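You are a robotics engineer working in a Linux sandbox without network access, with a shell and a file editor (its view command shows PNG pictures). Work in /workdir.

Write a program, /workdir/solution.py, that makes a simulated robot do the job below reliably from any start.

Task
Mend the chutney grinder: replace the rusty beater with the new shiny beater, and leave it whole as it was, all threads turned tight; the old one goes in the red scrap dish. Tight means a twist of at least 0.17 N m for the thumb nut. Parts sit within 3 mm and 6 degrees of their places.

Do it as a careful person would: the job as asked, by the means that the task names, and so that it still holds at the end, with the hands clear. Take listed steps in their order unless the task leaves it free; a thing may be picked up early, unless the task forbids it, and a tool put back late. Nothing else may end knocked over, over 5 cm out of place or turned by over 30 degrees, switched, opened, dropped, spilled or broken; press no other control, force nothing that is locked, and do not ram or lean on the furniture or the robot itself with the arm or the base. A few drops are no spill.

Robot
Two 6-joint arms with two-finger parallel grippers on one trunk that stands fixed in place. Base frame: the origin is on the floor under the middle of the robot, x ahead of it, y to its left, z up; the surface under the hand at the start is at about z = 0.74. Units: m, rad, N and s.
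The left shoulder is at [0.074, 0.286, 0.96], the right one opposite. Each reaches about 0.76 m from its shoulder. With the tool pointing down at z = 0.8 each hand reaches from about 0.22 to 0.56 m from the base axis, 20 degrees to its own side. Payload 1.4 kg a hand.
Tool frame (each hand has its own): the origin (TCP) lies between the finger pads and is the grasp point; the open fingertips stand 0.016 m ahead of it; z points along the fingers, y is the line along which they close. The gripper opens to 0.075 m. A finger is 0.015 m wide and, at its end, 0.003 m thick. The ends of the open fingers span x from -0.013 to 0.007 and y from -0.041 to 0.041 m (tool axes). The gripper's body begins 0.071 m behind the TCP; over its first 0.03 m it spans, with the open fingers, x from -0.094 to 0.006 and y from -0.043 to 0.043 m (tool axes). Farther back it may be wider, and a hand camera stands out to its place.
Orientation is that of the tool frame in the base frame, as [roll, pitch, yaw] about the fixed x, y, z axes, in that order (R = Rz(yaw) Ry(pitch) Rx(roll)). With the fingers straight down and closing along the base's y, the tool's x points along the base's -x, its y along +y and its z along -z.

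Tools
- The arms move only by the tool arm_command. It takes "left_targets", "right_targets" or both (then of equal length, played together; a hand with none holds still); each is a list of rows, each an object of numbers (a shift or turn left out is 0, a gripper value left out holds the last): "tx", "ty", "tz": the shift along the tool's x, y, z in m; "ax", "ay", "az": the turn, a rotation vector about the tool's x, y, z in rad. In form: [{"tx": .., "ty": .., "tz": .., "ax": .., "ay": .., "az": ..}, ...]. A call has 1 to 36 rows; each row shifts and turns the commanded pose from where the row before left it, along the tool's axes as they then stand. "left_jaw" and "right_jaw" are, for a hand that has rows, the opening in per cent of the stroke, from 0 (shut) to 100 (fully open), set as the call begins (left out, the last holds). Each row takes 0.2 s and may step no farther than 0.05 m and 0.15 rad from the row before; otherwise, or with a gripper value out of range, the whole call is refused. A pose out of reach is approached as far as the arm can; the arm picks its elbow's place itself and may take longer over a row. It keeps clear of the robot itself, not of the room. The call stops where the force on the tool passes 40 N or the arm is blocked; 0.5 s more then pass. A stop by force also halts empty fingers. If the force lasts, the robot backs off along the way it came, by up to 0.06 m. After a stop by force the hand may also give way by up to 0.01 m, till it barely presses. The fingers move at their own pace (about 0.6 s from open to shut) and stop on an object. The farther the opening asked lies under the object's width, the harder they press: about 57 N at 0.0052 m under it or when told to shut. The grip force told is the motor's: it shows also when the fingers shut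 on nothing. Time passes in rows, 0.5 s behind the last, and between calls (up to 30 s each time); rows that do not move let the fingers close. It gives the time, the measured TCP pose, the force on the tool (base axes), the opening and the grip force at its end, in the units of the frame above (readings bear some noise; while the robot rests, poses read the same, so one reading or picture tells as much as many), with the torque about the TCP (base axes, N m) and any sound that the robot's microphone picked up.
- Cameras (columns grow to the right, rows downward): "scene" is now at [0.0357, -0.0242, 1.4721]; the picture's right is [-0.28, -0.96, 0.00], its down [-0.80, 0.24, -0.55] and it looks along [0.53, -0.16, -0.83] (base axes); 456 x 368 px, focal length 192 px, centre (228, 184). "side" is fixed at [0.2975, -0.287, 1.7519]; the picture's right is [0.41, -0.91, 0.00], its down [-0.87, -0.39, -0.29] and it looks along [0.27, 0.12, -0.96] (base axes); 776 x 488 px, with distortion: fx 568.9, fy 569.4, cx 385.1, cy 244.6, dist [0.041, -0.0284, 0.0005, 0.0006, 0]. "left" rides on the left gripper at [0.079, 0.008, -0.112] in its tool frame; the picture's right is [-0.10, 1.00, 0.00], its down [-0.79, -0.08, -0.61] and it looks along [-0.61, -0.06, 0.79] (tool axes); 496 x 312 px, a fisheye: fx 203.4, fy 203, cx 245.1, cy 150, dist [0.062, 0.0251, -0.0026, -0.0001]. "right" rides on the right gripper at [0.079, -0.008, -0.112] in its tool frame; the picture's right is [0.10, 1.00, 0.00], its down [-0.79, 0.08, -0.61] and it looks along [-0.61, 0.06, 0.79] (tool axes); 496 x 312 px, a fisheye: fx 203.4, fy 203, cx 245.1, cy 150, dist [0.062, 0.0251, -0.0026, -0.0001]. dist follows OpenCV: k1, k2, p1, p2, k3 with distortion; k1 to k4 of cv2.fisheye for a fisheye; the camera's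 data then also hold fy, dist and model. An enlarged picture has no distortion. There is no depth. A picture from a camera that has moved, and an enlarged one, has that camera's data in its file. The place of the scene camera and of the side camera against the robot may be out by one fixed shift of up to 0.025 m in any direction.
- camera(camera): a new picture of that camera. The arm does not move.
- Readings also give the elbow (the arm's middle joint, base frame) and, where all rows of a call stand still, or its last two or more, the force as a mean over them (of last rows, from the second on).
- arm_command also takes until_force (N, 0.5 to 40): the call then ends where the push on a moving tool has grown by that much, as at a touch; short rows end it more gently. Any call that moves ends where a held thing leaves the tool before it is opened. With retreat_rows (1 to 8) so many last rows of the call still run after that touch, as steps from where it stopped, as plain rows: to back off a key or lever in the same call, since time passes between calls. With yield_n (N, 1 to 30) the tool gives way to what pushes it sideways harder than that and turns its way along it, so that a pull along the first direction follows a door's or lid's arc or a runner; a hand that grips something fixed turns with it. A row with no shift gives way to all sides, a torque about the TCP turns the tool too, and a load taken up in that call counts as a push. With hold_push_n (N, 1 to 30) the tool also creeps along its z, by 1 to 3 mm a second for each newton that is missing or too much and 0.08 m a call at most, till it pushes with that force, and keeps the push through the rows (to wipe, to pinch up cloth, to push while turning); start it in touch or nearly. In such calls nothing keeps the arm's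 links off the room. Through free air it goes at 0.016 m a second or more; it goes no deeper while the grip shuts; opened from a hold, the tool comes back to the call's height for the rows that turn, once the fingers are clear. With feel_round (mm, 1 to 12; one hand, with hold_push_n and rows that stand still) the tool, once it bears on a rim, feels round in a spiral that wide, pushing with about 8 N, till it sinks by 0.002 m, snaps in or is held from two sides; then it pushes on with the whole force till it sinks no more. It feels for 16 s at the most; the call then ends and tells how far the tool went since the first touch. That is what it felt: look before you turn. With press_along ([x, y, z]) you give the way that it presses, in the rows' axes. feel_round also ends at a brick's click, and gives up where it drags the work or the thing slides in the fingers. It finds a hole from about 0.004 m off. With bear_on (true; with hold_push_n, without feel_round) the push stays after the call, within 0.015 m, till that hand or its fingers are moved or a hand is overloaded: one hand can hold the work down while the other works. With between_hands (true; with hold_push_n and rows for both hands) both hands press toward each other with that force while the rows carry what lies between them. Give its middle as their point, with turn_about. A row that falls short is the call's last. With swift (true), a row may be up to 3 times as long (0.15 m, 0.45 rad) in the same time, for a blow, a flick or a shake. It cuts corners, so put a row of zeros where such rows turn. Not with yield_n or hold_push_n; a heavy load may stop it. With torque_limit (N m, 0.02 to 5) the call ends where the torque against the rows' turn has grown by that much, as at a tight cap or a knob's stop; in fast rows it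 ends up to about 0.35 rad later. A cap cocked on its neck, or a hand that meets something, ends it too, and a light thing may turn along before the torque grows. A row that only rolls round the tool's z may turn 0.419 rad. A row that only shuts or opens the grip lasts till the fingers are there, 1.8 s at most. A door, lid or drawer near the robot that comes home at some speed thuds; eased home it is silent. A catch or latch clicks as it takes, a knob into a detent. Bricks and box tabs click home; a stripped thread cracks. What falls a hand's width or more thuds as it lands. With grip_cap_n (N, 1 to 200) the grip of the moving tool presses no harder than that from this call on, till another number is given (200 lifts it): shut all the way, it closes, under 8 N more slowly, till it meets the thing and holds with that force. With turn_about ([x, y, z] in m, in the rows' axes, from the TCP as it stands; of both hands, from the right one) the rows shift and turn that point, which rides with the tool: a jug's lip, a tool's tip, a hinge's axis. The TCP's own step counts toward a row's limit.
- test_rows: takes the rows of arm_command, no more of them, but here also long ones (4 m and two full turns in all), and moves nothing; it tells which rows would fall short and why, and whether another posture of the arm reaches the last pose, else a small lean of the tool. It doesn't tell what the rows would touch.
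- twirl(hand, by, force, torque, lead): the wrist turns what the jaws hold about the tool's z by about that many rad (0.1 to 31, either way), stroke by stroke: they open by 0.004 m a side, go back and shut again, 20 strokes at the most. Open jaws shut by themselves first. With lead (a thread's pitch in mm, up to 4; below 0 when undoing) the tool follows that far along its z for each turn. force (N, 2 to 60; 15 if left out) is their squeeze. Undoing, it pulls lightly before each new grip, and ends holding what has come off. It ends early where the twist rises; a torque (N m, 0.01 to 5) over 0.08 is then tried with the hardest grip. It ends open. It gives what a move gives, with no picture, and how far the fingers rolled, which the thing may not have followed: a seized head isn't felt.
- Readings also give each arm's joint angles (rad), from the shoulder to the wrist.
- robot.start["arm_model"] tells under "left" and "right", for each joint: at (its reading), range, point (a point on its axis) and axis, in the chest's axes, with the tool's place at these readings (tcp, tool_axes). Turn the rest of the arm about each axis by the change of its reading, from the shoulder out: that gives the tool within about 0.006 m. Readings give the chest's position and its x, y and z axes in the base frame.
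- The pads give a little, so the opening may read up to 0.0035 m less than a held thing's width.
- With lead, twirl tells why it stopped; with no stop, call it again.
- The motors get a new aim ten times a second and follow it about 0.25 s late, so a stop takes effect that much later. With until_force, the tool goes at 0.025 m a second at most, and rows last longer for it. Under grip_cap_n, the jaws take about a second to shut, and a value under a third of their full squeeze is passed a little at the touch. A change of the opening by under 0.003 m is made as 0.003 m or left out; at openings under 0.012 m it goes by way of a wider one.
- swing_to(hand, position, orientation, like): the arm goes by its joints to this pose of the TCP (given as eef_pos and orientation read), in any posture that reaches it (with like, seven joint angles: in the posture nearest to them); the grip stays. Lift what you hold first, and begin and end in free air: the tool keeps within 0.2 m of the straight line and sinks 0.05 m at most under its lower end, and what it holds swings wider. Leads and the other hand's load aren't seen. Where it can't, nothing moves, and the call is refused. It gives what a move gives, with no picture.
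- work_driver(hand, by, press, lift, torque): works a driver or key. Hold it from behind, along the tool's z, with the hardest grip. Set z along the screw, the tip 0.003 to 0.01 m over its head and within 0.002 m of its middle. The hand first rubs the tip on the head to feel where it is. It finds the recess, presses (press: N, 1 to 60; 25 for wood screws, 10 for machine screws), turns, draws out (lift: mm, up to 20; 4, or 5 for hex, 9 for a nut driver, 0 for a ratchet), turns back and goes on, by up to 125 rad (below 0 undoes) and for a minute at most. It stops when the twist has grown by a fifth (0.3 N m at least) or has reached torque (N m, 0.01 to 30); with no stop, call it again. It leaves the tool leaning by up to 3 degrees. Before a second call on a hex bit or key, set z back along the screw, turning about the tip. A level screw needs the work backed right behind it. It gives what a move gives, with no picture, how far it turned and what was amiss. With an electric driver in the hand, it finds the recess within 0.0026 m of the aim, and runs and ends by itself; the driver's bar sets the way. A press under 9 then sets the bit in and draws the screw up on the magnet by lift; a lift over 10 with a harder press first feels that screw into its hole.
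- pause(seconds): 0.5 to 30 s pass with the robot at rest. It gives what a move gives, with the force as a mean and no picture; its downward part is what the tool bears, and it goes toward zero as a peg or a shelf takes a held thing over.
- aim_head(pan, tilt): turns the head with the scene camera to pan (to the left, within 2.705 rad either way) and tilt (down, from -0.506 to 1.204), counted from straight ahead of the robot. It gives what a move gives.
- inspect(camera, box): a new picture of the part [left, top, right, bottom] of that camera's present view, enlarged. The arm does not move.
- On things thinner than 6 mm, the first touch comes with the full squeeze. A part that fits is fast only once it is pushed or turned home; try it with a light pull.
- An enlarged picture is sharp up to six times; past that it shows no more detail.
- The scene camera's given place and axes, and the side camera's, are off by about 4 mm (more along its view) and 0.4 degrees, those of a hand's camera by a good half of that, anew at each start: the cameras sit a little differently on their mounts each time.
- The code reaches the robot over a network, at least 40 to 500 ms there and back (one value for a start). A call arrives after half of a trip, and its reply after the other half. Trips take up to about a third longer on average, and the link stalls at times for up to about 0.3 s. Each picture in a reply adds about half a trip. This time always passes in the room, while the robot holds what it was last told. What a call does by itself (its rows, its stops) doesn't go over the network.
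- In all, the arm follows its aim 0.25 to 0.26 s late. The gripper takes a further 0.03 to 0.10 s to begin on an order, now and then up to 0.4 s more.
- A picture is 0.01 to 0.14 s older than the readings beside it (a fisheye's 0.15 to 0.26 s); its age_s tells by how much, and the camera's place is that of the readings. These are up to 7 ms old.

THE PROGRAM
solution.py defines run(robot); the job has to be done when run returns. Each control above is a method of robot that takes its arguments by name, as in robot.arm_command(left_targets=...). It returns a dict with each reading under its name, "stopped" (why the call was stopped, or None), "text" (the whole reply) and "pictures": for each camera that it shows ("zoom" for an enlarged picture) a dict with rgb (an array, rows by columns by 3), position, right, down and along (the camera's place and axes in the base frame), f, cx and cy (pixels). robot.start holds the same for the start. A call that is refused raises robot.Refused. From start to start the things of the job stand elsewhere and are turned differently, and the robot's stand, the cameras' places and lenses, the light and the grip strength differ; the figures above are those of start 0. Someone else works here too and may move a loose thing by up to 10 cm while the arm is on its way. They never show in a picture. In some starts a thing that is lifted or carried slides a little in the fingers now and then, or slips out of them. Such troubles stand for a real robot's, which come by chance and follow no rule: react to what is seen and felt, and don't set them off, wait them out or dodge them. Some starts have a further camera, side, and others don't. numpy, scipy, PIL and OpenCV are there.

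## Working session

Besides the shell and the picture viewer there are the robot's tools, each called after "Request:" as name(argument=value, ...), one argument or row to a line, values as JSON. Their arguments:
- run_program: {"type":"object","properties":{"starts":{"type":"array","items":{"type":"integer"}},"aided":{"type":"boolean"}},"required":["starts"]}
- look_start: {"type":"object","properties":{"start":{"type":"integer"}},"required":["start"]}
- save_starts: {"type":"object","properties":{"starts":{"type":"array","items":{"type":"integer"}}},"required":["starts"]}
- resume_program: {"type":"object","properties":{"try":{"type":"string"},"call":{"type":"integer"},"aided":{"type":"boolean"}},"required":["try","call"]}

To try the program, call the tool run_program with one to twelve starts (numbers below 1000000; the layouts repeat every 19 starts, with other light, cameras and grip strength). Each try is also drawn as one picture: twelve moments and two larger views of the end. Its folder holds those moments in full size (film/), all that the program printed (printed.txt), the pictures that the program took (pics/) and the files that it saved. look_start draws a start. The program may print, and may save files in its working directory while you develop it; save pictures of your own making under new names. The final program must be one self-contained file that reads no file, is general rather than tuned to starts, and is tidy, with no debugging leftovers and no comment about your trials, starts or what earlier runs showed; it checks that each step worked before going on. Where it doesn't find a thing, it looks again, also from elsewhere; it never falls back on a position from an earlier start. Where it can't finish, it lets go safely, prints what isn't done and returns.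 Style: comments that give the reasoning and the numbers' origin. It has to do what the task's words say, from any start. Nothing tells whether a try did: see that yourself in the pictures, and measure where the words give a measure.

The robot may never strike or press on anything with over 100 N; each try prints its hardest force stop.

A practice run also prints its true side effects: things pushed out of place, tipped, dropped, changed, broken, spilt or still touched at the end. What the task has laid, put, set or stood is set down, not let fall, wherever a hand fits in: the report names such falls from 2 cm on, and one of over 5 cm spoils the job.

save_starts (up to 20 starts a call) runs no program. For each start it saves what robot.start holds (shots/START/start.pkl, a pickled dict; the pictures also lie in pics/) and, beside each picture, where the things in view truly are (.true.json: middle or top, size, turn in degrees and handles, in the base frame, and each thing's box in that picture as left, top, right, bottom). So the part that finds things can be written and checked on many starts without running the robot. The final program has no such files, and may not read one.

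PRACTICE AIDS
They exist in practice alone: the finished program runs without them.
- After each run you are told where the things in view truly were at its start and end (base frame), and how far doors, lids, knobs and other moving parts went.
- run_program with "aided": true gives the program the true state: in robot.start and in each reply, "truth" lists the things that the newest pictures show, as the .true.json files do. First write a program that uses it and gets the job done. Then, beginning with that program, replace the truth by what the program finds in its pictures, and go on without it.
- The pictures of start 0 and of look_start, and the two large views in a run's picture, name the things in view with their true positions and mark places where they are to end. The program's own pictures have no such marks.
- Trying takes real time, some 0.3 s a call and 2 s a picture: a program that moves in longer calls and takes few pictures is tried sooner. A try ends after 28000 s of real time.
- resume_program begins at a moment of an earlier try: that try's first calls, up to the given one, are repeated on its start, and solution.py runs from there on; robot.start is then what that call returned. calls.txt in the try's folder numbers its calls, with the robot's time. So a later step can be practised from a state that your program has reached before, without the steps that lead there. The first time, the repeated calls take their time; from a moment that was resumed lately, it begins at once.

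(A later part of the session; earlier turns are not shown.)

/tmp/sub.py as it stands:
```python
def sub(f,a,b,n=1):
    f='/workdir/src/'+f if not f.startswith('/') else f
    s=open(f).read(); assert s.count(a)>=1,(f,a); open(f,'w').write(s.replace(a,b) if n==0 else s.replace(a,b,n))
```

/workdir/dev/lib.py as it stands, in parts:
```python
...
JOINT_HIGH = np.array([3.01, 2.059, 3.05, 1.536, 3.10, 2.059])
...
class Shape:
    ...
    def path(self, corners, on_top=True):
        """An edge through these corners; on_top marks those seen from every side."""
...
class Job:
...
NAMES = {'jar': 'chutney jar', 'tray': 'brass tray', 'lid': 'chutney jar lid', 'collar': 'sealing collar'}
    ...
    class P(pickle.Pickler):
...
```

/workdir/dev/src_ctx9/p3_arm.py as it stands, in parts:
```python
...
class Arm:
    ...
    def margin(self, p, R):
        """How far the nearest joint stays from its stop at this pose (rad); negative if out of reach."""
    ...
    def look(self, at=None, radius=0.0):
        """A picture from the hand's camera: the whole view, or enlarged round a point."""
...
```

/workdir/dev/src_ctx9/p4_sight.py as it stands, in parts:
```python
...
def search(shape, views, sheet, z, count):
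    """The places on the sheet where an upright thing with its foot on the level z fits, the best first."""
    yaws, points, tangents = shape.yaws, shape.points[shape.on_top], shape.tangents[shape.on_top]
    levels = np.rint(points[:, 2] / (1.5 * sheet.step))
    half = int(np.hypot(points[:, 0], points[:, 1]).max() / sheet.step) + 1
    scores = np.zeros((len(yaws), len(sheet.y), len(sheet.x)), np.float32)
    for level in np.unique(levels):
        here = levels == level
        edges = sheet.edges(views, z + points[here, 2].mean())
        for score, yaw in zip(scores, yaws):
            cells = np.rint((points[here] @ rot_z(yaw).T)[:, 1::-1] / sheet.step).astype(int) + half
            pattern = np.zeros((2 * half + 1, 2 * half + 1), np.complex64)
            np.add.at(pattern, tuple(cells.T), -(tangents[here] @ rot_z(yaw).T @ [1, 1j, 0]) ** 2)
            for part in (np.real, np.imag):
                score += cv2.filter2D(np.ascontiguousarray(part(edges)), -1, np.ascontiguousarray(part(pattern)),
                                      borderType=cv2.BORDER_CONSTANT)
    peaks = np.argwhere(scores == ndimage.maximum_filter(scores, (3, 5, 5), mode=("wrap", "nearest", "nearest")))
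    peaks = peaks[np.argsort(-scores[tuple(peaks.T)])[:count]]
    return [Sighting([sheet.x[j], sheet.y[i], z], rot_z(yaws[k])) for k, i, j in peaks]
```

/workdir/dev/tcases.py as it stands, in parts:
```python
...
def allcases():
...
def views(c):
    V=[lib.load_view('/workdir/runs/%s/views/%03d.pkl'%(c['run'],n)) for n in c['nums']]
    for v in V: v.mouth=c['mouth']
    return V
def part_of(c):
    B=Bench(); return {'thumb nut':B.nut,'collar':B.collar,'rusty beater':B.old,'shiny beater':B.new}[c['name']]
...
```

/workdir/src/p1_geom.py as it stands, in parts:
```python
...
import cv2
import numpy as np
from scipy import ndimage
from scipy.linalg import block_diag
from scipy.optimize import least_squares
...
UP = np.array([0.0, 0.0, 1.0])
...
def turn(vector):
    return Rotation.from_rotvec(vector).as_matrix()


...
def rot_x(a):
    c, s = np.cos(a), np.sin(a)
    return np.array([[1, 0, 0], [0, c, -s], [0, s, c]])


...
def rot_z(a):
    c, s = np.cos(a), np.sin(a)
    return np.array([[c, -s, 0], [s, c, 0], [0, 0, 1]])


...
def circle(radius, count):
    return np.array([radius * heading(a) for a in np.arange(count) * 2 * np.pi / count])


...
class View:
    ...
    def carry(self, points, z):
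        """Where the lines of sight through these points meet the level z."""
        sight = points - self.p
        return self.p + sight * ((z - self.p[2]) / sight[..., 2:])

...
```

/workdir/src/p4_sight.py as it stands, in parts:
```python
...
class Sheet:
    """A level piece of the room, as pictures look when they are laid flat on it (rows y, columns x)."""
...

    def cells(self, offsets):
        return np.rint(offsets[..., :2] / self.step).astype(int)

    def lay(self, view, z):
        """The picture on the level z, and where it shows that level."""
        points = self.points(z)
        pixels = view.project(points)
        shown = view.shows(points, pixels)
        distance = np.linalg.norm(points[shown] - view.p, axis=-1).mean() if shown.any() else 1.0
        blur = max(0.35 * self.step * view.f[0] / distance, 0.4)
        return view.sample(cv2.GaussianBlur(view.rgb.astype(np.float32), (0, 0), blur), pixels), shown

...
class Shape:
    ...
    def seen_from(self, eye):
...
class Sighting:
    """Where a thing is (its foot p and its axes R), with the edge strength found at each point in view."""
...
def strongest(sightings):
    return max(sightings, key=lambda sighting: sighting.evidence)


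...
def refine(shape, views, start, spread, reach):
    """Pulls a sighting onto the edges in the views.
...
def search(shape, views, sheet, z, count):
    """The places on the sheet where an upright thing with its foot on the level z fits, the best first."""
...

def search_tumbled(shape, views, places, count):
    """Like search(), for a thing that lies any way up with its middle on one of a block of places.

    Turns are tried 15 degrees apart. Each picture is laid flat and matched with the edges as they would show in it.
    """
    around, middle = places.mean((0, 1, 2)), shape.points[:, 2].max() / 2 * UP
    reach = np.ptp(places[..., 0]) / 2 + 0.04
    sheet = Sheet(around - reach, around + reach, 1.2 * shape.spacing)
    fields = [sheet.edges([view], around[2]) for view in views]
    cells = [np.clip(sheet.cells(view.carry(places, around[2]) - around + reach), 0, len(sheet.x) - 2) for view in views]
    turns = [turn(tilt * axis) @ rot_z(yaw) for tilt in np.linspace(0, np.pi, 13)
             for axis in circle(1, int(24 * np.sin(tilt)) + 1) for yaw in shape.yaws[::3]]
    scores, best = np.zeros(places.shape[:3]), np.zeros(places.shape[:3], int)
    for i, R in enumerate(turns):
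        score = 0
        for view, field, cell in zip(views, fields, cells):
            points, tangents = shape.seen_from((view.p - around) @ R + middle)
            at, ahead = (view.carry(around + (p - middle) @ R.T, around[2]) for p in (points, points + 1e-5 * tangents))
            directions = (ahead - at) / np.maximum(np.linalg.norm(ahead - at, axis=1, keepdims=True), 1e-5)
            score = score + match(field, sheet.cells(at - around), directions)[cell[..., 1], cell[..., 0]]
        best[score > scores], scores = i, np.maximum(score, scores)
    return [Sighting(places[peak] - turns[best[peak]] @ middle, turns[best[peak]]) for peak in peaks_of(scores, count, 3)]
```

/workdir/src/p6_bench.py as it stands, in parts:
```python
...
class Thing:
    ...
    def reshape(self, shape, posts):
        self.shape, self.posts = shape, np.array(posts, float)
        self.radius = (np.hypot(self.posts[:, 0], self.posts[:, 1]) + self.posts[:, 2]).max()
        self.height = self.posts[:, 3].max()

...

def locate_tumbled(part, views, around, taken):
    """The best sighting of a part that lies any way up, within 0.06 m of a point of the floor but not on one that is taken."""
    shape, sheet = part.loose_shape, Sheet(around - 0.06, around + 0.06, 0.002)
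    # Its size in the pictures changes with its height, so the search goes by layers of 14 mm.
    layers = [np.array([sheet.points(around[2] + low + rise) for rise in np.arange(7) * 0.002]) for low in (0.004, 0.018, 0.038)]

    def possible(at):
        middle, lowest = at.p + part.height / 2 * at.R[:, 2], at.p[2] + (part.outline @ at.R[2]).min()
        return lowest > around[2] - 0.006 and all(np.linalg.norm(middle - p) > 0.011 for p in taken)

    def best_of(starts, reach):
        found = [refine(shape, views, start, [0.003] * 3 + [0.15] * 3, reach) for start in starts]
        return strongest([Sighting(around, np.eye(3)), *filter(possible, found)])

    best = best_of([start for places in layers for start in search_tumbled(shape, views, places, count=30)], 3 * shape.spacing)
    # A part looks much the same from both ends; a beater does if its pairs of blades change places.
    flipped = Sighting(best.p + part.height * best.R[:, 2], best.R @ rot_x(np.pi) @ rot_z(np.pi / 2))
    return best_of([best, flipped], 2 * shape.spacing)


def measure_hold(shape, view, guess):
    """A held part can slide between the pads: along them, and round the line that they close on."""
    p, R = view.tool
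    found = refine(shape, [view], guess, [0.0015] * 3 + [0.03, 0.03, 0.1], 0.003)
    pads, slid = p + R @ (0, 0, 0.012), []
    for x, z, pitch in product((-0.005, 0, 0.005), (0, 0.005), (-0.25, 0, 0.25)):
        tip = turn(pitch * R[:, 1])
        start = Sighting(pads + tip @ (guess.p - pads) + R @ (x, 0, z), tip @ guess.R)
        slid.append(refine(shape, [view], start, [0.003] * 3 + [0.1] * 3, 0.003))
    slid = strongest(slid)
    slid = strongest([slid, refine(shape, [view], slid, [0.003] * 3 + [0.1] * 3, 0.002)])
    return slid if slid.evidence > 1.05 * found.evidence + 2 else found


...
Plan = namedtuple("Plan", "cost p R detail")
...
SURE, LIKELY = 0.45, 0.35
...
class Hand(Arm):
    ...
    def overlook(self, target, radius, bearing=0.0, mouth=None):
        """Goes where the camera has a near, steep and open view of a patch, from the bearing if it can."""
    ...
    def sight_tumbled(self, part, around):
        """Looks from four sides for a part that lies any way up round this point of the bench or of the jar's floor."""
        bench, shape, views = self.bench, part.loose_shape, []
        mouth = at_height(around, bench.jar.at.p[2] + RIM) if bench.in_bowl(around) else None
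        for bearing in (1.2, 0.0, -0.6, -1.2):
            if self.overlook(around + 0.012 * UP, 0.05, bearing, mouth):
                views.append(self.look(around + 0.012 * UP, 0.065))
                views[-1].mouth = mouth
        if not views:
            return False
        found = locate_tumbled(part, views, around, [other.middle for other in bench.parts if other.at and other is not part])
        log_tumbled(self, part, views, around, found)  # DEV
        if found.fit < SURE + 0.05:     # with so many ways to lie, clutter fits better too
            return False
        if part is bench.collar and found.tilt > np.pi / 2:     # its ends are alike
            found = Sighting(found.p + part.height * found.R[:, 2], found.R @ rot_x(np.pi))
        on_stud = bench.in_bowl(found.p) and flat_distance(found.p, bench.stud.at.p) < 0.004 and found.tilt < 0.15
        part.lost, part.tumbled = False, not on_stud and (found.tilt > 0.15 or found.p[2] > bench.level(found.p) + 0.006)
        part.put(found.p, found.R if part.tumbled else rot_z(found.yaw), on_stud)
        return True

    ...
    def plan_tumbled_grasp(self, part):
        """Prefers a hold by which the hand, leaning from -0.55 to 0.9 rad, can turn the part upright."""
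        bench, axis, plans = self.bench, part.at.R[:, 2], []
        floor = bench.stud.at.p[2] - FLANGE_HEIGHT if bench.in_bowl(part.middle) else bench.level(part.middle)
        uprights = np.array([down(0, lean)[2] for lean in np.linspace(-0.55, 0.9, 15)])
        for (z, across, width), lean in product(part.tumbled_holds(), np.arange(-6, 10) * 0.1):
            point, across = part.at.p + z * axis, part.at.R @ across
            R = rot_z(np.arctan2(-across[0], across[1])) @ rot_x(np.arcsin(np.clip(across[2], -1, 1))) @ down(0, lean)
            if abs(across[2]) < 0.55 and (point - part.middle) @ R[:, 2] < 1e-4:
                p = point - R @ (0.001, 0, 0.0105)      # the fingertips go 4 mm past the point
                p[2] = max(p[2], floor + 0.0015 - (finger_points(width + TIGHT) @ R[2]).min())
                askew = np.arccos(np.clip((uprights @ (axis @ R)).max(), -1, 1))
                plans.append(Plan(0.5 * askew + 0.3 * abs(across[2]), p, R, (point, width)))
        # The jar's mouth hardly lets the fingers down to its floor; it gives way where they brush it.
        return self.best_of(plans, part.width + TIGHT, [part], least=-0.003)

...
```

```bash
cd /workdir && cp -r src dev/src_ctx10 && python3 - <<'E'
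import re
old=open('dev/src_ctx9/p4_sight.py').read()
old=old.replace('''    def lay(self, view, z):''','''    def cells(self, offsets):
        return np.rint(offsets[..., :2] / self.step).astype(int)

    def lay(self, view, z):''')
old=old.replace("cells = np.rint((points[here] @ rot_z(yaw).T)[:, 1::-1] / sheet.step).astype(int) + half","cells = sheet.cells(points[here] @ rot_z(yaw).T)[:, ::-1] + half")
old=old.rstrip('\n')+'''


def search_tumbled(shape, views, places, count):
    """Like search(), for a thing that lies any way up with its middle on one of a block of places.

    Turns are tried 15 degrees apart. Each picture is laid flat and split by the directions of its edges.
    """
    around, middle, step = places.mean((0, 1, 2)), shape.points[:, 2].max() / 2 * UP, 1.2 * shape.spacing
    half, reach = int(1.6 * np.linalg.norm(shape.points - middle, axis=1).max() / step), np.ptp(places[..., 0]) / 2 + 0.008
    sheet = Sheet(around - reach - half * step, around + reach + half * step, step)
    size, laid, found = len(sheet.x) - 2 * half, [], []
    for view in views:
        edges = np.array([np.maximum(-(sheet.edges([view], around[2]) / way).real, 0)
                          for way in circle(1, 12) @ [1, 1j, 0]], np.float32)
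        # An edge counts by what it has over the like ones within 6 mm; else long rims would fit anything.
        edges -= 1.4 * ndimage.gaussian_filter(edges, (0, 0.006 / step, 0.006 / step))
        cells = np.clip(sheet.cells(view.carry(places.reshape(-1, 3), around[2]) - around + reach), 0, size - 1)
        laid.append((view, sliding_window_view(edges, (size, size), axis=(1, 2)), cells @ [1, size]))
    for R in [turn(tilt * axis) @ rot_z(yaw) for tilt in np.linspace(0, np.pi, 13)
              for axis in circle(1, int(24 * np.sin(tilt)) + 1) for yaw in shape.yaws[::3]]:
        scores = 0
        for view, windows, cells in laid:
            points, tangents = shape.seen_from((view.p - around) @ R + middle)
            at, ahead = (view.carry(around + (p - middle) @ R.T, around[2]) for p in (points, points + 1e-5 * tangents))
            ways = np.rint(np.angle((ahead - at) @ [1, 1j, 0]) * 12 / np.pi).astype(int) % 12
            x, y = np.clip(sheet.cells(at - around) + half, 0, 2 * half).T
            scores = scores + windows[ways, y, x].sum(0).ravel()[cells]
        found.append((scores.max(), Sighting(places.reshape(-1, 3)[scores.argmax()] - R @ middle, R)))
    return [sighting for _, sighting in sorted(found, key=lambda scored: -scored[0])[:count]]

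'''
old=old.replace('''        edges = np.array([np.maximum(-(sheet.edges([view], around[2]) / way).real, 0)
                          for way in circle(1, 12) @ [1, 1j, 0]], np.float32)
''','''        field = sheet.edges([view], around[2])
        edges = np.array([np.maximum(-(field / way).real, 0) for way in circle(1, 12) @ [1, 1j, 0]], np.float32)
''')
open('src/p4_sight.py','w').write(old+'\n')
s=open('src/p1_geom.py').read()
s=s.replace("import numpy as np\n","import numpy as np\nfrom numpy.lib.stride_tricks import sliding_window_view\n",1)
open('src/p1_geom.py','w').write(s)
s=open('src/p6_bench.py').read()
a=s.index('def locate_tumbled'); b=s.index('def measure_hold')
s=s[:a]+'''def locate_tumbled(part, views, around, taken):
    """A sighting, if any, of a part that lies any way up within 0.06 m of a point of the floor, on no place that is taken."""
    shape, sheet = part.loose_shape, Sheet(around - 0.06, around + 0.06, 0.002)
    # Its size in the pictures changes with its height, so the search goes by layers of 14 mm.
    layers = [np.array([sheet.points(around[2] + low + rise) for rise in np.arange(7) * 0.002]) for low in (0.004, 0.018, 0.038)]

    def possible(at):
        middle, lowest = at.p + part.height / 2 * at.R[:, 2], at.p[2] + (part.outline @ at.R[2]).min()
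        return at.fit > SURE and lowest > around[2] - 0.006 and all(np.linalg.norm(middle - p) > 0.011 for p in taken)

    def ranked(starts, reach):
        found = [refine(shape, views, start, [0.003] * 3 + [0.15] * 3, reach) for start in starts]
        return sorted(filter(possible, found), key=lambda at: -at.evidence)

    def stands_out(at):
        """With so many ways to lie, rims and clutter fit too; but they fit within 0.1 as well 8 mm further on."""
        return all(refine(shape, views, Sighting(at.p + shift, at.R), [0.001] * 3 + [0.02] * 3, 0.001).fit < at.fit - 0.17
                   for shift in circle(0.008, 12))

    guesses = [guess for places in layers for guess in search_tumbled(shape, views, places, count=30)]
    best = next(filter(stands_out, ranked(guesses, 3 * shape.spacing)), None)
    if best is None:
        return None
    # A part looks much the same from both ends; a beater does if its pairs of blades change places.
    flipped = Sighting(best.p + part.height * best.R[:, 2], best.R @ rot_x(np.pi) @ rot_z(np.pi / 2))
    return strongest([best] + ranked([best, flipped], 2 * shape.spacing))


'''+s[b:]
open('src/p6_bench.py','w').write(s)
E
tail -c 400 src/p4_sight.py | cat -A | tail -5; grep -n "def log_tumbled" -A22 dev/devlib.py; grep -n "def circle" -A4 src/p1_geom.py; cat src/p3_arm.py
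```

```text
            scores = scores + windows[ways, y, x].sum(0).ravel()[cells]$
        found.append((scores.max(), Sighting(places.reshape(-1, 3)[scores.argmax()] - R @ middle, R)))$
    return [sighting for _, sighting in sorted(found, key=lambda scored: -scored[0])[:count]]$
$
$
56:def log_tumbled(hand, part, views, around, found):
57-    T = {}
58-    for v in views: T.update(v.truth)
59-    t = T.get(NAMES.get(part.name, part.name)) or {}
60-    mid = found.p + found.R[:, 2] * part.height / 2
61-    pickle.dump(dict(name=part.name, nums=[v.num for v in views], around=around, mouth=views[0].mouth, p=found.p, R=found.R, true=t), open('views/%03d.t' % views[0].num, 'wb'))
62-    dbg('TUM', part.name, 'v%d' % views[0].num, 'IN' if views[0].mouth is not None else 'out', mid, 'tilt %.0f' % np.degrees(found.tilt), 'fit %.2f' % found.fit,
63-        'true', t.get('centre'), t.get('tilt'), '' if 'centre' not in t else ((mid - t['centre']) * 1000).round(0))
64-def log_plan(hand, part, plan):
65-    if plan is None: dbg('PLAN none'); return
66-    dbg('PLAN', 'cost %.2f' % plan.cost, 'yaw %.2f lean %.2f side %.2f' % (yaw_of(plan.R), np.arctan2(-plan.R[2, 0], -plan.R[2, 2]), plan.R[2, 1]), 'w', round(plan.detail[1], 4),
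67-        'room %.1f' % (1000 * hand.clearance([(plan.p, plan.R)], part.width + TIGHT, [part], True)), 'margin %.2f' % hand.margin(plan.p, plan.R), plan.p)
55:def circle(radius, count):
56-    return np.array([radius * heading(a) for a in np.arange(count) * 2 * np.pi / count])
57-
58-
59-def at_height(p, z):
# ---------------------------------------------------------------- moving an arm

STILL = {"tx": 0.0}


def read_pose(reply, hand):
    return (np.array(reply[hand + "_eef_pos"], float),
            Rotation.from_euler("xyz", reply[hand + "_orientation"]).as_matrix())


def between(a, b, share):
    return a[0] + share * (b[0] - a[0]), a[1] @ turn(share * turn_of(a[1].T @ b[1]))


def pieces(a, b, step, angle):
    return int(max(1, np.ceil(np.linalg.norm(b[0] - a[0]) / step),
                   np.ceil(np.linalg.norm(turn_of(a[1].T @ b[1])) / angle)))


def rows_between(a, b):
    """Rows for arm_command from pose a to pose b, inside its limits of 0.05 m and 0.15 rad a row."""
    n = pieces(a, b, 0.048, 0.145)
    rows = []
    for i in range(n):
        (p0, R0), (p1, R1) = between(a, b, i / n), between(a, b, (i + 1) / n)
        values = np.r_[R0.T @ (p1 - p0), turn_of(R0.T @ R1)]
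        rows.append(dict(zip(("tx", "ty", "tz", "ax", "ay", "az"), map(float, values))))
    return rows


class Arm:
    """One arm, driven in true coordinates. p and R are its aim; pose() tells where it has got to."""

    def __init__(self, robot, hand):
        self.robot, self.hand, self.side = robot, hand, SIDE[hand]
        self.reply, self.steady = robot.start, True
        self.lens = View(robot.start["pictures"][hand])
        self.errors = ArmErrors(hand, read_pose(robot.start, hand), self.lens)
        self.aim_here()

    # ------------------------------------------------------------ readings

    def pose(self):
        raw = read_pose(self.reply, self.hand)
        q = inverse(self.hand, *raw)
        if q is None:       # only noise can put a reading beyond the stretched arm
            q = self.joint_angles()
        return self.errors.tool(q)

    def joint_angles(self):
        """As read; the third of the seven is not a joint of this arm."""
        return np.array(self.reply[self.hand + "_joint angles"])[[0, 1, 3, 4, 5, 6]]

    def aim_here(self):
        """After a stop the hand's aim is where it stands; the robot is told so before the next move."""
        self.p, self.R = self.pose()
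        self.unsure = True

    @property
    def width(self):
        return self.reply[self.hand + "_width"]

    @property
    def force(self):
        return np.array(self.reply.get(self.hand + "_mean force", self.reply[self.hand + "_ft_force"]))

    @property
    def torque(self):
        return np.array(self.reply[self.hand + "_torque"])

    def margin(self, p, R):
        """How far the nearest joint stays from its stop at this pose (rad); negative if out of reach."""
        q = self.errors.joints_for(np.asarray(p, float), R)
        if q is None:
            return -1.0
        # The stops hold for the readings and for the true angles alike. The elbow is straight at
        # 0.24 rad; under 0.5 rad the arm wanders by centimetres and friction reads as a large force.
        both = np.array([q, q + self.errors.x[:6]])
        return float(min((both - JOINT_LOW).min(), (JOINT_HIGH - both).min(), both[:, 2].min() - 0.5))

    @property
    def heard(self):
        return " ".join(line for line in self.reply["text"].splitlines() if line.startswith("heard"))

    def azimuth(self, p):
        base = shoulder(self.hand)
        return np.arctan2(p[1] - base[1], p[0] - base[0])

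    # ------------------------------------------------------------ motion

    def _send(self, rows, jaw=None, **options):
        if jaw is not None:
            options[self.hand + "_jaw"] = float(np.clip(jaw / 0.075 * 100, 0, 100))
        self.steady = rows[-1] is STILL
        for first in range(0, len(rows), 36):
            self.reply = self.robot.arm_command(**{self.hand + "_targets": rows[first:first + 36]}, **options)
            log_call(self, rows[first:first + 36], options)  # DEV
            if self.reply["stopped"] or "out of reach" in self.reply["text"]:
                self.aim_here()
                return False
        return True

    def _rows_through(self, joint_path):
        rows = []
        for q in joint_path:
            p, R = forward(self.hand, q)
            command = (p + self.trim, R)
            rows += rows_between(self.command, command)
            self.command = command
        return rows

    def _joints(self, p, R):
        q = self.errors.joints_for(p, R)
        if q is None or min((q - JOINT_LOW).min(), (JOINT_HIGH - q).min()) < -0.01:
            raise Failed(f"the {self.hand} hand can't reach {np.round(p, 3)}")
        return np.clip(q, JOINT_LOW + 0.002, JOINT_HIGH - 0.002)

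    def line(self, start, goal, step=0.025, angle=0.12):
        """Poses along the straight way; the last joint's roll is spread evenly and never passes its stop."""
        joints = [self.errors.joints_for(*pose) for pose in (start, goal)]
        rolls = np.array([(self.joint_angles() if q is None else q)[5] * self.side for q in joints])
        bare = [(p, R @ rot_z(roll)) for (p, R), roll in zip((start, goal), rolls)]
        n = max(pieces(start, goal, step, angle), int(abs(rolls[1] - rolls[0]) / 0.14))
        poses = [between(*bare, share) + (share,) for share in np.arange(1, n + 1) / n]
        return [(p, R @ rot_z(-np.interp(share, (0, 1), rolls))) for p, R, share in poses]

    def follow(self, poses, wait=0, rest=0, **options):
        """Moves the aim through the poses, between still rows; False if the call was stopped on the way."""
        if self.unsure:
            self.reset()
        if flat_distance(self.p, poses[-1][0]) > 0.01:
            self.trim = np.zeros(3)
        path = [self._joints(*pose) for pose in poses]
        self.p, self.R = poses[-1]
        return self._send([STILL] * wait + self._rows_through(path) + [STILL] * rest, **options)

    def move(self, p=None, R=None, step=0.025, angle=0.12, **options):
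        goal = (self.p if p is None else np.array(p, float), self.R if R is None else R)
        return self.follow(self.line((self.p, self.R), goal, step, angle), **options)

    def swing(self, p, R, rest=0, **options):
        """Move by the joints, for free air: unlike a straight line, it can't run into a joint's stop."""
        if self.unsure:
            self.reset()
        p = np.array(p, float)
        a, b = inverse(self.hand, *self.command), self._joints(p, R)
        if a is None:
            a = self.joint_angles()
        n = max(pieces((self.p, self.R), (p, R), 0.03, 0.13), int(np.abs(b - a).max() / 0.13) + 1)
        self.p, self.R, self.trim = p, R, np.zeros(3)
        return self._send(self._rows_through([a + (b - a) * (i + 1) / n for i in range(n)]) + [STILL] * rest,
                          **options)

    def reset(self):
        """Gives the robot the aim afresh, as a pose: rows only add to an aim that it keeps to itself."""
        q = self.errors.joints_for(self.p, self.R)
        self.command = forward(self.hand, np.clip(self.joint_angles() if q is None else q, JOINT_LOW, JOINT_HIGH))
        self.trim, self.unsure = np.zeros(3), False
        try:
            self.reply = self.robot.swing_to(
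                hand=self.hand, position=self.command[0].tolist(), like=self.reply[self.hand + "_joint angles"],
                orientation=Rotation.from_matrix(self.command[1]).as_euler("xyz").tolist())
        except self.robot.Refused:
            dbg("   refused")  # DEV
            self.command = read_pose(self.reply, self.hand)
        log_call(self, [1], {"swing": 1})  # DEV

    def settle(self, within=0.0006, tries=4, upright=True):
        """Friction leaves the hand up to 3 mm off its aim; in free air, nudges it the rest of the way."""
        for _ in range(tries):
            miss = (self.p - self.pose()[0]) * [1, 1, upright]
            if np.linalg.norm(miss) < within:
                return
            self.trim = np.clip(self.trim + 0.75 * miss, -0.005, 0.005)
            if not self.move(rest=1):
                return

    def grip(self, opening, **options):
        self._send([STILL] * 3, jaw=opening, **options)
        return self.width

    # ------------------------------------------------------------ looking

    def covers(self):
        """The solids, in the tool's axes, that hide part of the camera's view."""
        return gripper_solids(self.width)

    def lens_at(self, p, R):
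        """The camera as it would stand at this tool pose."""
        place, axes = self.errors.camera_in_tool()
        self.lens.p, self.lens.R, self.lens.tool, self.lens.covers = p + R @ place, R @ axes, (p, R), self.covers()
        return self.lens

    def look(self, at=None, radius=0.0):
        """A picture from the hand's camera: the whole view, or enlarged round a point."""
        if not self.steady:     # the picture is 0.2 s older than its pose, and the arm trails by 0.25 s
            self._send([STILL])
        if at is None:
            reply = self.robot.camera(camera=self.hand)
        else:
            lens = self.lens_at(*self.pose())
            # A box under 84 px would be enlarged more than the six times that are sharp.
            half = np.clip(radius * lens.f[0] / np.linalg.norm(at - lens.p), 42, 150)
            middle = np.clip(lens.project(at), half, lens.size - half)
            box = [int(v) for v in np.r_[middle - half, middle + half]]
            reply = self.robot.inspect(camera=self.hand, box=box)
        view = self.errors.place(View(reply["pictures"][self.hand if at is None else "zoom"]))
        view.covers = self.covers()
        log_view(self, view, reply.get("truth"))  # DEV
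        return view

    # Poses for fitting the arm's errors: distance and bearing (toward the robot's middle) from the
    # arm's base, height, and the hand's yaw (from that bearing), lean and sideways tilt. Between them
    # they turn every joint well; all keep 0.06 m over the jar's lid and look at the table.
    SURVEY = [(0.24, 0.05, 0.99, 0.0, 0.0, 0.0), (0.40, 0.05, 0.97, -0.5, 0.35, 0.0),
              (0.44, 0.15, 0.96, 0.5, 0.3, -0.3), (0.38, 0.10, 0.96, 1.4, 0.0, -0.2),
              (0.22, 0.30, 0.96, 0.9, -0.2, 0.0), (0.25, 0.70, 0.97, 0.1, 0.0, 0.35),
              (0.38, 0.75, 0.96, 0.4, 0.15, 0.0), (0.42, 0.60, 0.96, -0.5, 0.3, 0.3),
              (0.38, 0.65, 0.96, -1.5, 0.0, 0.2), (0.24, 0.75, 0.96, -1.1, -0.25, 0.0),
              (0.30, 0.40, 1.02, -0.4, 0.3, -0.35), (0.33, 0.35, 0.96, 0.0, 0.0, 0.0)]

    def survey(self, farther):
        """Pictures of the table from all the survey poses, with the camera raised by `farther` (rad)."""
        views = []
        for distance, bearing, z, yaw, lean, tilt in self.SURVEY:
            bearing *= -self.side
            p = at_height(shoulder(self.hand) + distance * heading(bearing), z + 0.1 * farther)
            R = down(bearing - self.side * yaw, lean + farther) @ rot_x(self.side * tilt)
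            if self.margin(p, R) > 0 and self.swing(p, R, rest=2):
                views.append(self.look())
        return views
```

```bash
cd /workdir && cat dev/sub.py && python3 - <<'E'
import sys; sys.path.insert(0,'dev')
from sub import sub
sub('p6_bench.py','''            if self.overlook(around + 0.012 * UP, 0.05, bearing, mouth):
                views.append(self.look(around + 0.012 * UP, 0.065))
                views[-1].mouth = mouth
''','''            with suppress(Failed):      # the other arm may be in the way of a side
                if self.overlook(around + 0.012 * UP, 0.05, bearing, mouth):
                    views.append(self.look(around + 0.012 * UP, 0.065))
                    views[-1].mouth = mouth
''')
sub('p6_bench.py','''        if found.fit < SURE + 0.05:     # with so many ways to lie, clutter fits better too
            return False
''','''        if found is None:
            return False
''')
sub('p6_bench.py','''                plans.append(Plan(0.5 * askew + 0.3 * abs(across[2]), p, R, (point, width)))
''','''                if self.margin(p + 0.07 * UP, R) > 0.1:     # it has to come straight down
                    plans.append(Plan(0.5 * askew + 0.3 * abs(across[2]), p, R, (point, width)))
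''')
sub('p3_arm.py','''(JOINT_HIGH - q).min()) < -0.01:''','''(JOINT_HIGH - q).min()) < -0.15:''')
s=open('dev/devlib.py').read()
s=s.replace('''    mid = found.p + found.R[:, 2] * part.height / 2
    pickle''','''    found = found or Sighting(around, np.eye(3))
    mid = found.p + found.R[:, 2] * part.height / 2
    pickle''')
open('dev/devlib.py','w').write(s)
E
dev/b.sh
cat > dev/t7.py <<'E'
from tcases import *
import time
def one(c):
    V=views(c); part=part_of(c); t0=time.process_time(); around=c['around']
    taken=[]
    T={}
    for v in V: T.update(v.truth)
    for n,t in T.items():
        if any(k in n for k in ('nut','collar','beater')) and n!=lib.NAMES.get(c['name'],c['name']) and 'centre' in t: taken.append(np.array(t['centre']))
    s=locate_tumbled(part,V,around,taken); dt=time.process_time()-t0
    if s is None: return '%s %s %s there=%d none cpu %.0f'%('MISS' if c['there'] else 'ok0 ',c['id'],c['name'],c['there'],dt)
    mid=s.p+s.R[:,2]*part.height/2; t=np.degrees(s.tilt)
    if 'centre' not in c['true']: return 'FALSE %s %s fit %.2f %s'%(c['id'],c['name'],s.fit,mid.round(3))
    d=mid-c['true']['centre']; tt=c['true']['tilt']
    ok=np.linalg.norm(d)<0.012 and min(abs(t-tt),abs(180-t-tt) if c['name']=='collar' else 99)<15
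    return '%s %s %s there=%d d=%s tilt %.0f/%d fit %.2f cpu %.0f'%('ok1 ' if ok else 'BAD ',c['id'],c['name'],c['there'],(d*1000).round(0),t,tt,s.fit,dt)
if __name__=='__main__':
    from multiprocessing import Pool
    C=allcases()
    if sys.argv[1:]: C=[c for c in C if c['id'] in sys.argv[1:]]
    C.sort(key=lambda c:('beater' in c['name'],not c['there']))
    with Pool(2) as P:
        for r in P.imap(one,C): print(r,flush=True)
E
cd dev && (nohup python3 t7.py > /tmp/t7.txt 2>&1 &) ; sleep 1; echo started
```

```text
def sub(f,a,b,n=1):
    f='/workdir/src/'+f if not f.startswith('/') else f
    s=open(f).read(); assert s.count(a)>=1,(f,a); open(f,'w').write(s.replace(a,b) if n==0 else s.replace(a,b,n))
started
```

```bash
cd /workdir && cat src/p7_moves.py src/p8_job.py | head -420
```

```text
# ---------------------------------------------------------------- sliding the jar by the lid's fin

class FinGrip(namedtuple("FinGrip", "hand flip lean")):
    def pose(self, centre, yaw):
        # The fin stands from 0.122 to 0.144 m over the bench.
        return grasp_pose(at_height(centre, TABLE_Z + 0.1275), yaw + self.flip, self.lean)

    def margin(self, centre, yaw, rise=0.0):
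        p, R = self.pose(centre, yaw)
        return self.hand.margin(p + rise * UP, R)


def plan_slide(hands, start, goal):
    """The first of as few slides as the joints allow from pose to pose (centre, yaw): grip, centre, yaw.

    The jar keeps to the straight line; how far it has turned at each change of grip is searched on a grid.
    """
    grips = [FinGrip(*how) for how in product(hands, (0, np.pi), (0.0, 0.25, -0.25, 0.5, -0.5, 0.75, -0.75))]
    nodes = np.array(list(product(range(7), range(13))))
    poses = [(start[0] + (goal[0] - start[0]) * i / 6, start[1] + (goal[1] - start[1]) * j / 12) for i, j in nodes]
    held = np.array([[grip.margin(*pose) for pose in poses] for grip in grips])
    clear = np.array([[grip.margin(*pose, rise=0.025) for pose in poses] for grip in grips])
    line = np.rint(nodes[:, None, None] + (nodes[None, :, None] - nodes[:, None, None])
                   * np.linspace(0, 1, 13)[:, None]).astype(int) @ [13, 1]
    room = np.minimum(held[:, line].min(-1), np.minimum(clear[:, :, None], clear[:, None, :]))
    # More than 0.2 rad of room gains nothing; beyond that an upright hand is surest.
    room = np.minimum(room, 0.2) - np.array([0.3 * grip.lean ** 2 for grip in grips])[:, None, None]
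    choice, room = room.argmax(0), room.max(0)
    best, first, ways = room[0], np.arange(len(nodes)), []
    for changes in range(3):
        if best[-1] > 0:        # a change of grip has to gain 0.03 rad where room is short
            ways.append((min(best[-1], 0.12) - 0.03 * changes, first[-1]))
        through = np.minimum(best[:, None], room)
        best, first = through.max(0), first[through.argmax(0)]
    if not ways:
        raise Failed("the jar stands where no hand can take hold of it")
    node = max(ways)[1]
    return (grips[choice[0, node]], *poses[node])


# ---------------------------------------------------------------- the job

WORK_YAW = np.radians(133)      # at work, the jar's handle points to the left arm
HANDLE_WIDTH = 0.021
PITCH, NUT_TURNS = 0.00125, 6   # the stud is M8, with 7.5 mm of thread in the nut
LEANS = (0.2, 0.0, 0.35, 0.5, 0.6, 0.7, 0.75, 0.8, 0.85, 0.9, 0.95)


def handle_yaw(yaw):
    """Counted so that the handle swings round by the robot's side, where nothing stands."""
    return wrap(yaw + 1.9) - 1.9


class Job:
    """The jar is light and loose, so the left hand holds its handle while the right one does the work."""

    def __init__(self, robot):
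        self.bench = Bench()
        self.left, self.right = (Hand(robot, hand, self.bench) for hand in ("left", "right"))
        self.home = None        # where the jar stood
        self.views = []         # the right hand's pictures of the whole bench
        self.undone = 0.0       # turns by which the nut stands off its seat
        self.slips = 0

    def steps(self):
        bench = self.bench
        return [("look round", self.look_round),
                ("lay the shiny beater ready", self.lay_new_beater_ready),
                ("bring the jar between the hands", self.bring_jar),
                ("hold the jar", self.hold_jar),
                ("take off the lid", lambda: self.put_on_tray(bench.lid)),
                ("take off the thumb nut", lambda: self.put_on_tray(bench.nut)),
                ("take off the collar", lambda: self.put_on_tray(bench.collar)),
                ("put the rusty beater in the scrap dish", self.scrap_old_beater),
                ("fit the shiny beater", self.fit_new_beater),
                ("fit the collar", self.fit_collar),
                ("screw on the thumb nut", self.screw_on_nut),
                ("tighten the thumb nut", self.tighten_nut),
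                ("shut the lid", self.shut_lid),
                ("put the jar back", self.put_jar_back)]

    def attempt(self, step):
        """Does a step; where a part slips out of the fingers, recovers it and begins the step again."""
        while self.slips < 10:
            try:
                return step()
            except Slipped as slip:
                dbg("NOTE", slip)  # DEV
                self.slips += 1
                (self.recover_lid if slip.part is self.bench.lid else self.recover)(slip.part)
        raise Failed("the parts keep slipping out of the fingers")

    def recover_lid(self, lid):
        hand, stud, below = self.right, self.bench.stud, lid.at
        hand.grip(lid.width + 0.016)
        hand.rise(0.04)
        lid.lost = True
        if flat_distance(below.p, stud.at.p) < 0.07:
            lid.put(stud.at.p + self.seat(lid) * UP, below.R, in_jar=True)
            if hand.view(lid, 0.01):
                return
            lid.put(below.p, below.R)
        hand.find(lid)

    def recover(self, part):
        """Finds a fallen part. Unless it is back on the stud or stands upright, moves it to the tray,
        turning it up by as much as the hand can lean; one that is upside down takes two such moves.
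        Once out of the jar, the rusty beater goes straight to the dish, where it may lie any way up."""
        hand, bench, stirred = self.right, self.bench, False
        for _ in range(10):
            hand.grip(part.width + 0.016)
            hand.rise(0.04)
            hand.find_tumbled(part)
            if not part.tumbled or part is bench.old and bench.scrapped:
                break
            stirred |= bench.in_bowl(part.middle)
            plan = hand.plan_tumbled_grasp(part)
            log_plan(hand, part, plan)  # DEV
            if plan is None:
                raise Failed(f"the {part.name} has fallen where the fingers can't get at it")
            hand.travel(*hand.above(plan.p, plan.R, 0.04), plan.detail[1] + TIGHT)
            with suppress(Slipped):
                if hand.close_on(part, plan, plan.detail[1] + TIGHT):
                    hand.rise(0.03, step=0.007)
                    if part is bench.old and not bench.in_bowl(part.middle):
                        hand.set_down(self.into_dish, bench.dish)
                    else:
                        hand.set_down(self.on_tray, bench.tray)
        else:
            raise Failed(f"the {part.name} can't be stood up again")
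        if stirred and bench.new.in_jar:        # the fall and the fingers have turned the blades out of line
            again = [self.fit_new_beater]
            if bench.collar.in_jar:
                again = [lambda: self.put_on_tray(bench.collar), self.fit_new_beater, self.fit_collar]
            for step in again:
                self.attempt(step)

    def let_go_safely(self):
        """After a failure: sets down what the right hand holds, frees the jar and takes both hands away."""
        hand = self.right

        def empty_hand():       # a part that can't be set down stays in the fingers rather than fall
            if hand.held and not hand.held.in_jar:
                return hand.set_down(self.on_tray, self.bench.tray)
            hand.held = None
            hand.grip(min(hand.width + 0.016, 0.075))
            hand.rise(0.05)

        for move in (empty_hand, hand.park, self.release_jar):
            try:
                move()
            except (Failed, hand.robot.Refused) as trouble:
                print("While letting go:", trouble)

    # ------------------------------------------------------------ getting ready

    def look_round(self):
        """Where a round of pictures doesn't show enough, the next is taken from higher up, looking farther out."""
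        for hand in (self.right, self.left):
            hand.swing(hand.parked, down(0.0))
        for farther in (0.0, 0.15):
            with suppress(Failed):
                return self.take_stock(farther)
        self.take_stock(0.3)

    def take_stock(self, farther):
        """Fits both arms' errors and finds the jar, the tray and the dish."""
        bench, views = self.bench, {}
        for hand in (self.left, self.right):
            views[hand] = hand.survey(farther)
            agreeing = hand.errors.fit(views[hand])
            dbg("calibration", hand.hand, agreeing, np.degrees(hand.errors.x[:6]).round(2), hand.errors.x[6:].round(4))  # DEV
            hand.aim_here()
            hand.swing(hand.parked, down(0.0))
            if agreeing < 500:
                raise Failed(f"the {hand.hand} hand's pictures don't show enough to place it by")
        # The arms' frames are out by some millimetres in height, and the trunk leans by about a degree.
        # The tray's wide rim tells what is level and how high the table is; the left hand, which
        # hardly sees the tray, takes its height from the jar.
        tray = self.spot(bench.tray, views[self.right], 0.03)
        for hand, foot in ((self.right, tray.p), (self.left, self.spot(bench.jar, views[self.left], 0.03).p)):
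            hand.errors.level(foot, tray.R[:, 2])
            hand.aim_here()
            for view in views[hand]:
                hand.errors.place(view)
        self.views = views[self.right]
        for thing in (bench.jar, bench.tray, bench.dish):
            thing.at = self.spot(thing, self.views, 0.002)
            thing.at.p[2] = TABLE_Z
        bench.limit = bench.tray.at.p[1] - 0.12

    def spot(self, thing, views, tilt):
        """Finds a large thing anywhere on the bench, from the survey's pictures."""
        sightings = locate(thing, views, np.array([0.55, -0.15, TABLE_Z]), 0.25, [0.005] * 3 + [tilt, tilt, 0.1])
        log_sighting(self.right, thing, None, sightings)  # DEV
        if sightings[0].fit < SURE:
            raise Failed(f"the {thing.name} is nowhere to be seen")
        return sightings[0]

    def on_tray(self):
        """Plans to set the held part at its own place on the tray, else near to that, else on the bare bench."""
        bench, part, tray = self.bench, self.right.held, self.bench.tray.at.p
        places = {bench.lid: (0, -0.04, 0), bench.nut: (-0.085, 0.07, 0), bench.collar: (-0.04, 0.07, 0)}
        own = tray + places.get(part, (0.04, 0.06, 0))
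        near = [own + (x, y, 0) for x, y in product(np.arange(-6, 7) * 0.015, repeat=2)]
        beyond = [tray + (x, y, 0) for x, y in product(np.arange(11) * 0.03, repeat=2)]
        return (self.on_one_of([p for p in near if bench.lies_in(bench.tray, p, 0.018 + min(part.radius, 0.05))], own)
                or self.on_one_of([p for p in beyond if bench.level(p) == TABLE_Z], own))

    def on_one_of(self, spots, wished):
        hand, part, plans = self.right, self.right.held, []
        for p in spots:
            p = at_height(p, self.bench.level(p))
            if all(room_between(p + part.outline, other.placed_posts()) > 0.012 for other in self.bench.lying_besides(part)):
                for roll in np.arange(-3, 4) * 0.3:
                    cost, yaw = 6 * flat_distance(p, wished) + 0.1 * abs(roll), hand.azimuth(p) + roll
                    if part.tumbled:
                        ways = [hand.laying(p, down(yaw, lean)) for lean in np.arange(-8, 9) * 0.15]
                        plans += [way._replace(cost=way.cost + 0.3 * cost) for way in ways]
                    else:       # the upright part is turned so that the hand stands at this yaw
                        plans.append(Plan(cost, *hand.pose_for(p, rot_z(yaw - yaw_of(hand.hold.R.T))), None))
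        return hand.best_of(plans, part.width + 0.016)

    def pick_anyhow(self, part):
        hand = self.right
        if part.in_jar:
            self.take_out(part)
        elif hand.grasp(part, lambda: hand.plan_grasp(part, LEANS)):
            hand.rise(0.02, step=0.007)
        else:
            raise Failed(f"the {part.name} lies out of reach")

    def put_on_tray(self, part):
        self.pick_anyhow(part)
        self.right.set_down(self.on_tray, self.bench.tray)

    def lay_new_beater_ready(self):
        """It lies so far off that the hand must lean to reach it; from the tray it can be taken upright."""
        hand, bench, new = self.right, self.bench, self.bench.new
        if new.at is None:
            sheet = Sheet((0.4, bench.limit), (0.85, 0.2), 0.002)
            guesses = [guess for guess in search(BEATER, self.views, sheet, TABLE_Z, count=200)
                       if bench.level(guess.p) == TABLE_Z and room_between(guess.p[None], bench.posts()) > 0.025]
            log_sighting(hand, new, None, guesses[:4])  # DEV
            new.at = guesses[0] if guesses else bench.dish.at       # only where the search begins
            hand.find(new)
        self.put_on_tray(new)

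    def come_over_fin(self, grip):
        """Goes to just over the lid's fin, as this hand's own camera shows it. False if the grip can't reach it."""
        hand, jar = grip.hand, self.bench.jar
        (self.left if hand is self.right else self.right).park()
        for _ in range(3):
            before = jar.at
            if grip.margin(before.p, before.yaw) < 0:
                break
            hand.travel(*hand.above(*grip.pose(before.p, before.yaw), 0.045), 0.04)
            if not hand.sight(jar, 0.03):
                hand.find(jar)
            elif flat_distance(jar.at.p, before.p) < 0.02 and abs(wrap(jar.at.yaw - before.yaw)) < 0.15:
                return True
        return False

    def slide_jar(self, goal, goal_yaw):
        jar, goal, goal_yaw = self.bench.jar, at_height(goal, 0), handle_yaw(goal_yaw)
        for _ in range(10):
            start, yaw = at_height(jar.at.p, 0), handle_yaw(jar.at.yaw)
            if flat_distance(start, goal) < 0.015 and abs(yaw - goal_yaw) < 0.12:
                return
            grip, end, end_yaw = plan_slide((self.right, self.left), (start, yaw), (goal, goal_yaw))
            dbg("jar move", grip.hand.hand, False, grip.flip, grip.lean, start, yaw, "->", end, end_yaw)  # DEV
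            if self.come_over_fin(grip):
                self.slide_once(grip, end, end_yaw)
        raise Failed("the jar doesn't slide to where it should")

    def slide_once(self, grip, end, end_yaw):
        """Takes the fin and slides the jar toward that place and turn, as far as the joints allow."""
        hand, jar = grip.hand, self.bench.jar
        start, yaw = at_height(jar.at.p, 0), handle_yaw(jar.at.yaw)
        n = int(max(abs(end_yaw - yaw) / 0.08, flat_distance(start, end) / 0.008)) + 2
        way = [(start + (end - start) * share, yaw + (end_yaw - yaw) * share) for share in np.arange(n + 1) / n]
        way = list(takewhile(lambda station: grip.margin(*station) > 0, way))
        if len(way) < 3:
            return
        poses = [grip.pose(*station) for station in way]
        hand.move(*hand.above(*poses[0], 0.025))
        if hand.move(*poses[0], step=0.008, rest=1):
            hand.settle(0.001, tries=3)
            if abs(hand.grip(0) - self.bench.lid.width) < 0.003:
                self.home = self.home or jar.at
                # Taking most of the jar's weight lets it slide without tipping; lifting it would pull the lid off.
                hand.follow([(p + 0.002 * UP, R) for p, R in poses] + poses[-1:], rest=1)
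                hand.settle(0.0015, tries=2, upright=False)
                p, R = hand.pose()
                jar.at = Sighting(at_height(way[-1][0] + p - poses[-1][0], TABLE_Z), rot_z(yaw_of(R) - grip.flip))
        hand.grip(0.04)
        hand.rise(0.045)
        if not hand.sight(jar, 0.03):
            hand.find(jar)

    @property
    def work_place(self):
        """The tray lies at the bench's front edge, and the jar's foot must stay on the bench."""
        tray = self.bench.tray.at.p
        return np.array([max(0.41, tray[0] - 0.045), max(-0.09, tray[1] + 0.22), 0])

    def bring_jar(self):
        self.slide_jar(self.work_place, WORK_YAW)

    def hold_jar(self):
        """The left hand takes the handle almost level, which leaves the room over the jar free."""
        hand, bench, jar = self.left, self.bench, self.bench.jar
        for _ in range(4):
            self.right.park()
            if not (hand.overlook(jar.at.p + LID_SEAT * UP, 0.07) and hand.sight(jar, 0.03)):
                hand.find(jar)
            if flat_distance(jar.at.p, self.work_place) > 0.03 or abs(wrap(jar.at.yaw - WORK_YAW)) > 0.2:
                self.bring_jar()
                continue
            p, R = at_height(jar.at.p + 0.11 * heading(jar.at.yaw), 0.82), down(jar.at.yaw + np.pi, 1.2)
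            hand.travel(p + 0.065 * UP, R, 0.05)
            if hand.move(p, R, step=0.01, rest=1):
                hand.settle(0.0015, tries=3)
                if abs(hand.grip(0) - HANDLE_WIDTH) < 0.003:
                    outline = (p + np.r_[body_points(hand.width), finger_points(hand.width)] @ R.T - jar.at.p) @ jar.at.R
                    bench.holder = Thing("left hand", None, [(x, y, 0.004, z) for x, y, z in outline])
                    bench.holder.at = jar.at
                    return self.look_into_jar()
                hand.grip(0.05)
            hand.rise(0.065)
        raise Failed("the left hand gets no hold of the jar's handle")

    def hover_over_jar(self):
        """From here the right hand's camera has the held jar's rim and handle in full view."""
        jar = self.bench.jar.at
        p, R = grasp_pose(jar.p + (LID_SEAT + self.bench.lid.grip) * UP, jar.yaw + np.pi, 0)
        self.right.travel(*self.right.above(p, R, 0.04), 0.03)

    def look_into_jar(self):
        """The two arms' frames differ by up to 2 cm, so the right hand places the held jar for itself."""
        hand, bench, jar = self.right, self.bench, self.bench.jar
        self.hover_over_jar()
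        if not hand.sight(jar, 0.03):
            hand.find(jar)
        bench.holder.at, bench.stud.at = jar.at, Sighting(jar.at.p + STUD_FOOT * UP, np.eye(3))
        jar.reshape(OPEN_JAR, OPEN_JAR_POSTS)       # from here on the lid counts as a part by itself
        for part in (bench.lid, bench.nut, bench.collar, bench.old):
            part.put(bench.stud.at.p + self.seat(part) * UP, rot_z(jar.at.yaw), in_jar=True)

    def look_at_handle(self):
        """Working the nut turns and shifts the held jar a little; the beater and the lid line up with its handle."""
        hand, jar = self.right, self.bench.jar.at
        middle = jar.p + LID_SEAT * UP + 0.03 * heading(jar.yaw)
        starts = [Sighting(jar.p, rot_z(jar.yaw + off)) for off in np.arange(-6, 7) * 0.035]
        self.hover_over_jar()
        for bearing in (0.6, 0.0, -0.6):
            view = hand.look(middle, 0.1)
            found = strongest(refine(OPEN_JAR, [view], start, [0.004] * 5 + [0.1], 0.006) for start in starts)
            log_sighting(hand, self.bench.jar, view, [found])  # DEV
            if found.fit > SURE:
                jar.p, jar.R = found.p + RIM * (found.R[:, 2] - UP), rot_z(found.yaw)       # upright under its rim
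                return self.bench.centre_jar_on(jar.p)
            hand.overlook(middle, 0.08, bearing)

    def release_jar(self):
        if self.bench.holder:
            self.bench.holder = None
            self.left.grip(0.05)
            self.left.rise(0.07, step=0.012)
            self.left.park()

    # ------------------------------------------------------------ taking apart

    def seat(self, part):
        """How high over the flange the part's foot is when it is in the jar."""
        bench = self.bench
        return {bench.collar: BEATER_HEIGHT, bench.nut: BEATER_HEIGHT + COLLAR_HEIGHT + PITCH * self.undone,
                bench.lid: LID_SEAT - STUD_FOOT}.get(part, 0.0)

    @property
    def free_yaws(self):
        """The yaws at which the right hand's broad side stays clear of the left hand."""
        yaw = wrap(self.bench.jar.at.yaw - WORK_YAW) + WORK_YAW
        return yaw - 3.65, yaw - 1.0

    def take_out(self, part):
        """Takes a part from its place in the jar and lifts it clear."""
        hand, bench = self.right, self.bench
        if part is bench.lid:
            self.pull_lid()
        elif part is bench.nut:
            self.unscrew_nut()
        else:
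            self.grasp_on_stud(part, lambda: hand.plan_grasp(part, (part.lean,), self.free_yaws, 0))
            self.lift_off_stud()

    def pull_lid(self):
        hand, lid, yaw = self.right, self.bench.lid, self.bench.jar.at.yaw
        if not hand.grasp(lid, lambda: hand.plan_grasp(lid, (lid.lean,), (yaw + 2.6, yaw + 3.7))):
            raise Failed("the lid is out of reach")
        for _ in range(10):
            hand.rise(0.003, rest=1)
            if "pop" in hand.heard:
                break
        if not hand.rise(0.015, step=0.005, rest=2) or hand.force[2] < -8:
            hand.move(*hand.pose_for(lid.at.p, lid.at.R), step=0.005)
            raise Failed("the lid doesn't come off")
        lid.in_jar = False

    def grasp_on_stud(self, part, planner):
        part.put(self.bench.stud.at.p + self.seat(part) * UP, part.at.R, in_jar=True)
        if not self.right.grasp(part, planner):
            raise Failed(f"there is no way to take hold of the {part.name}")

    def lift_off_stud(self):
        hand = self.right
        if not hand.rise(self.bench.stud.at.p[2] + STUD_HEIGHT + 0.01 - hand.held_at().p[2], step=0.006):
            raise Failed(f"the {hand.held.name} sticks on the stud")
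        hand.held.in_jar = False
```

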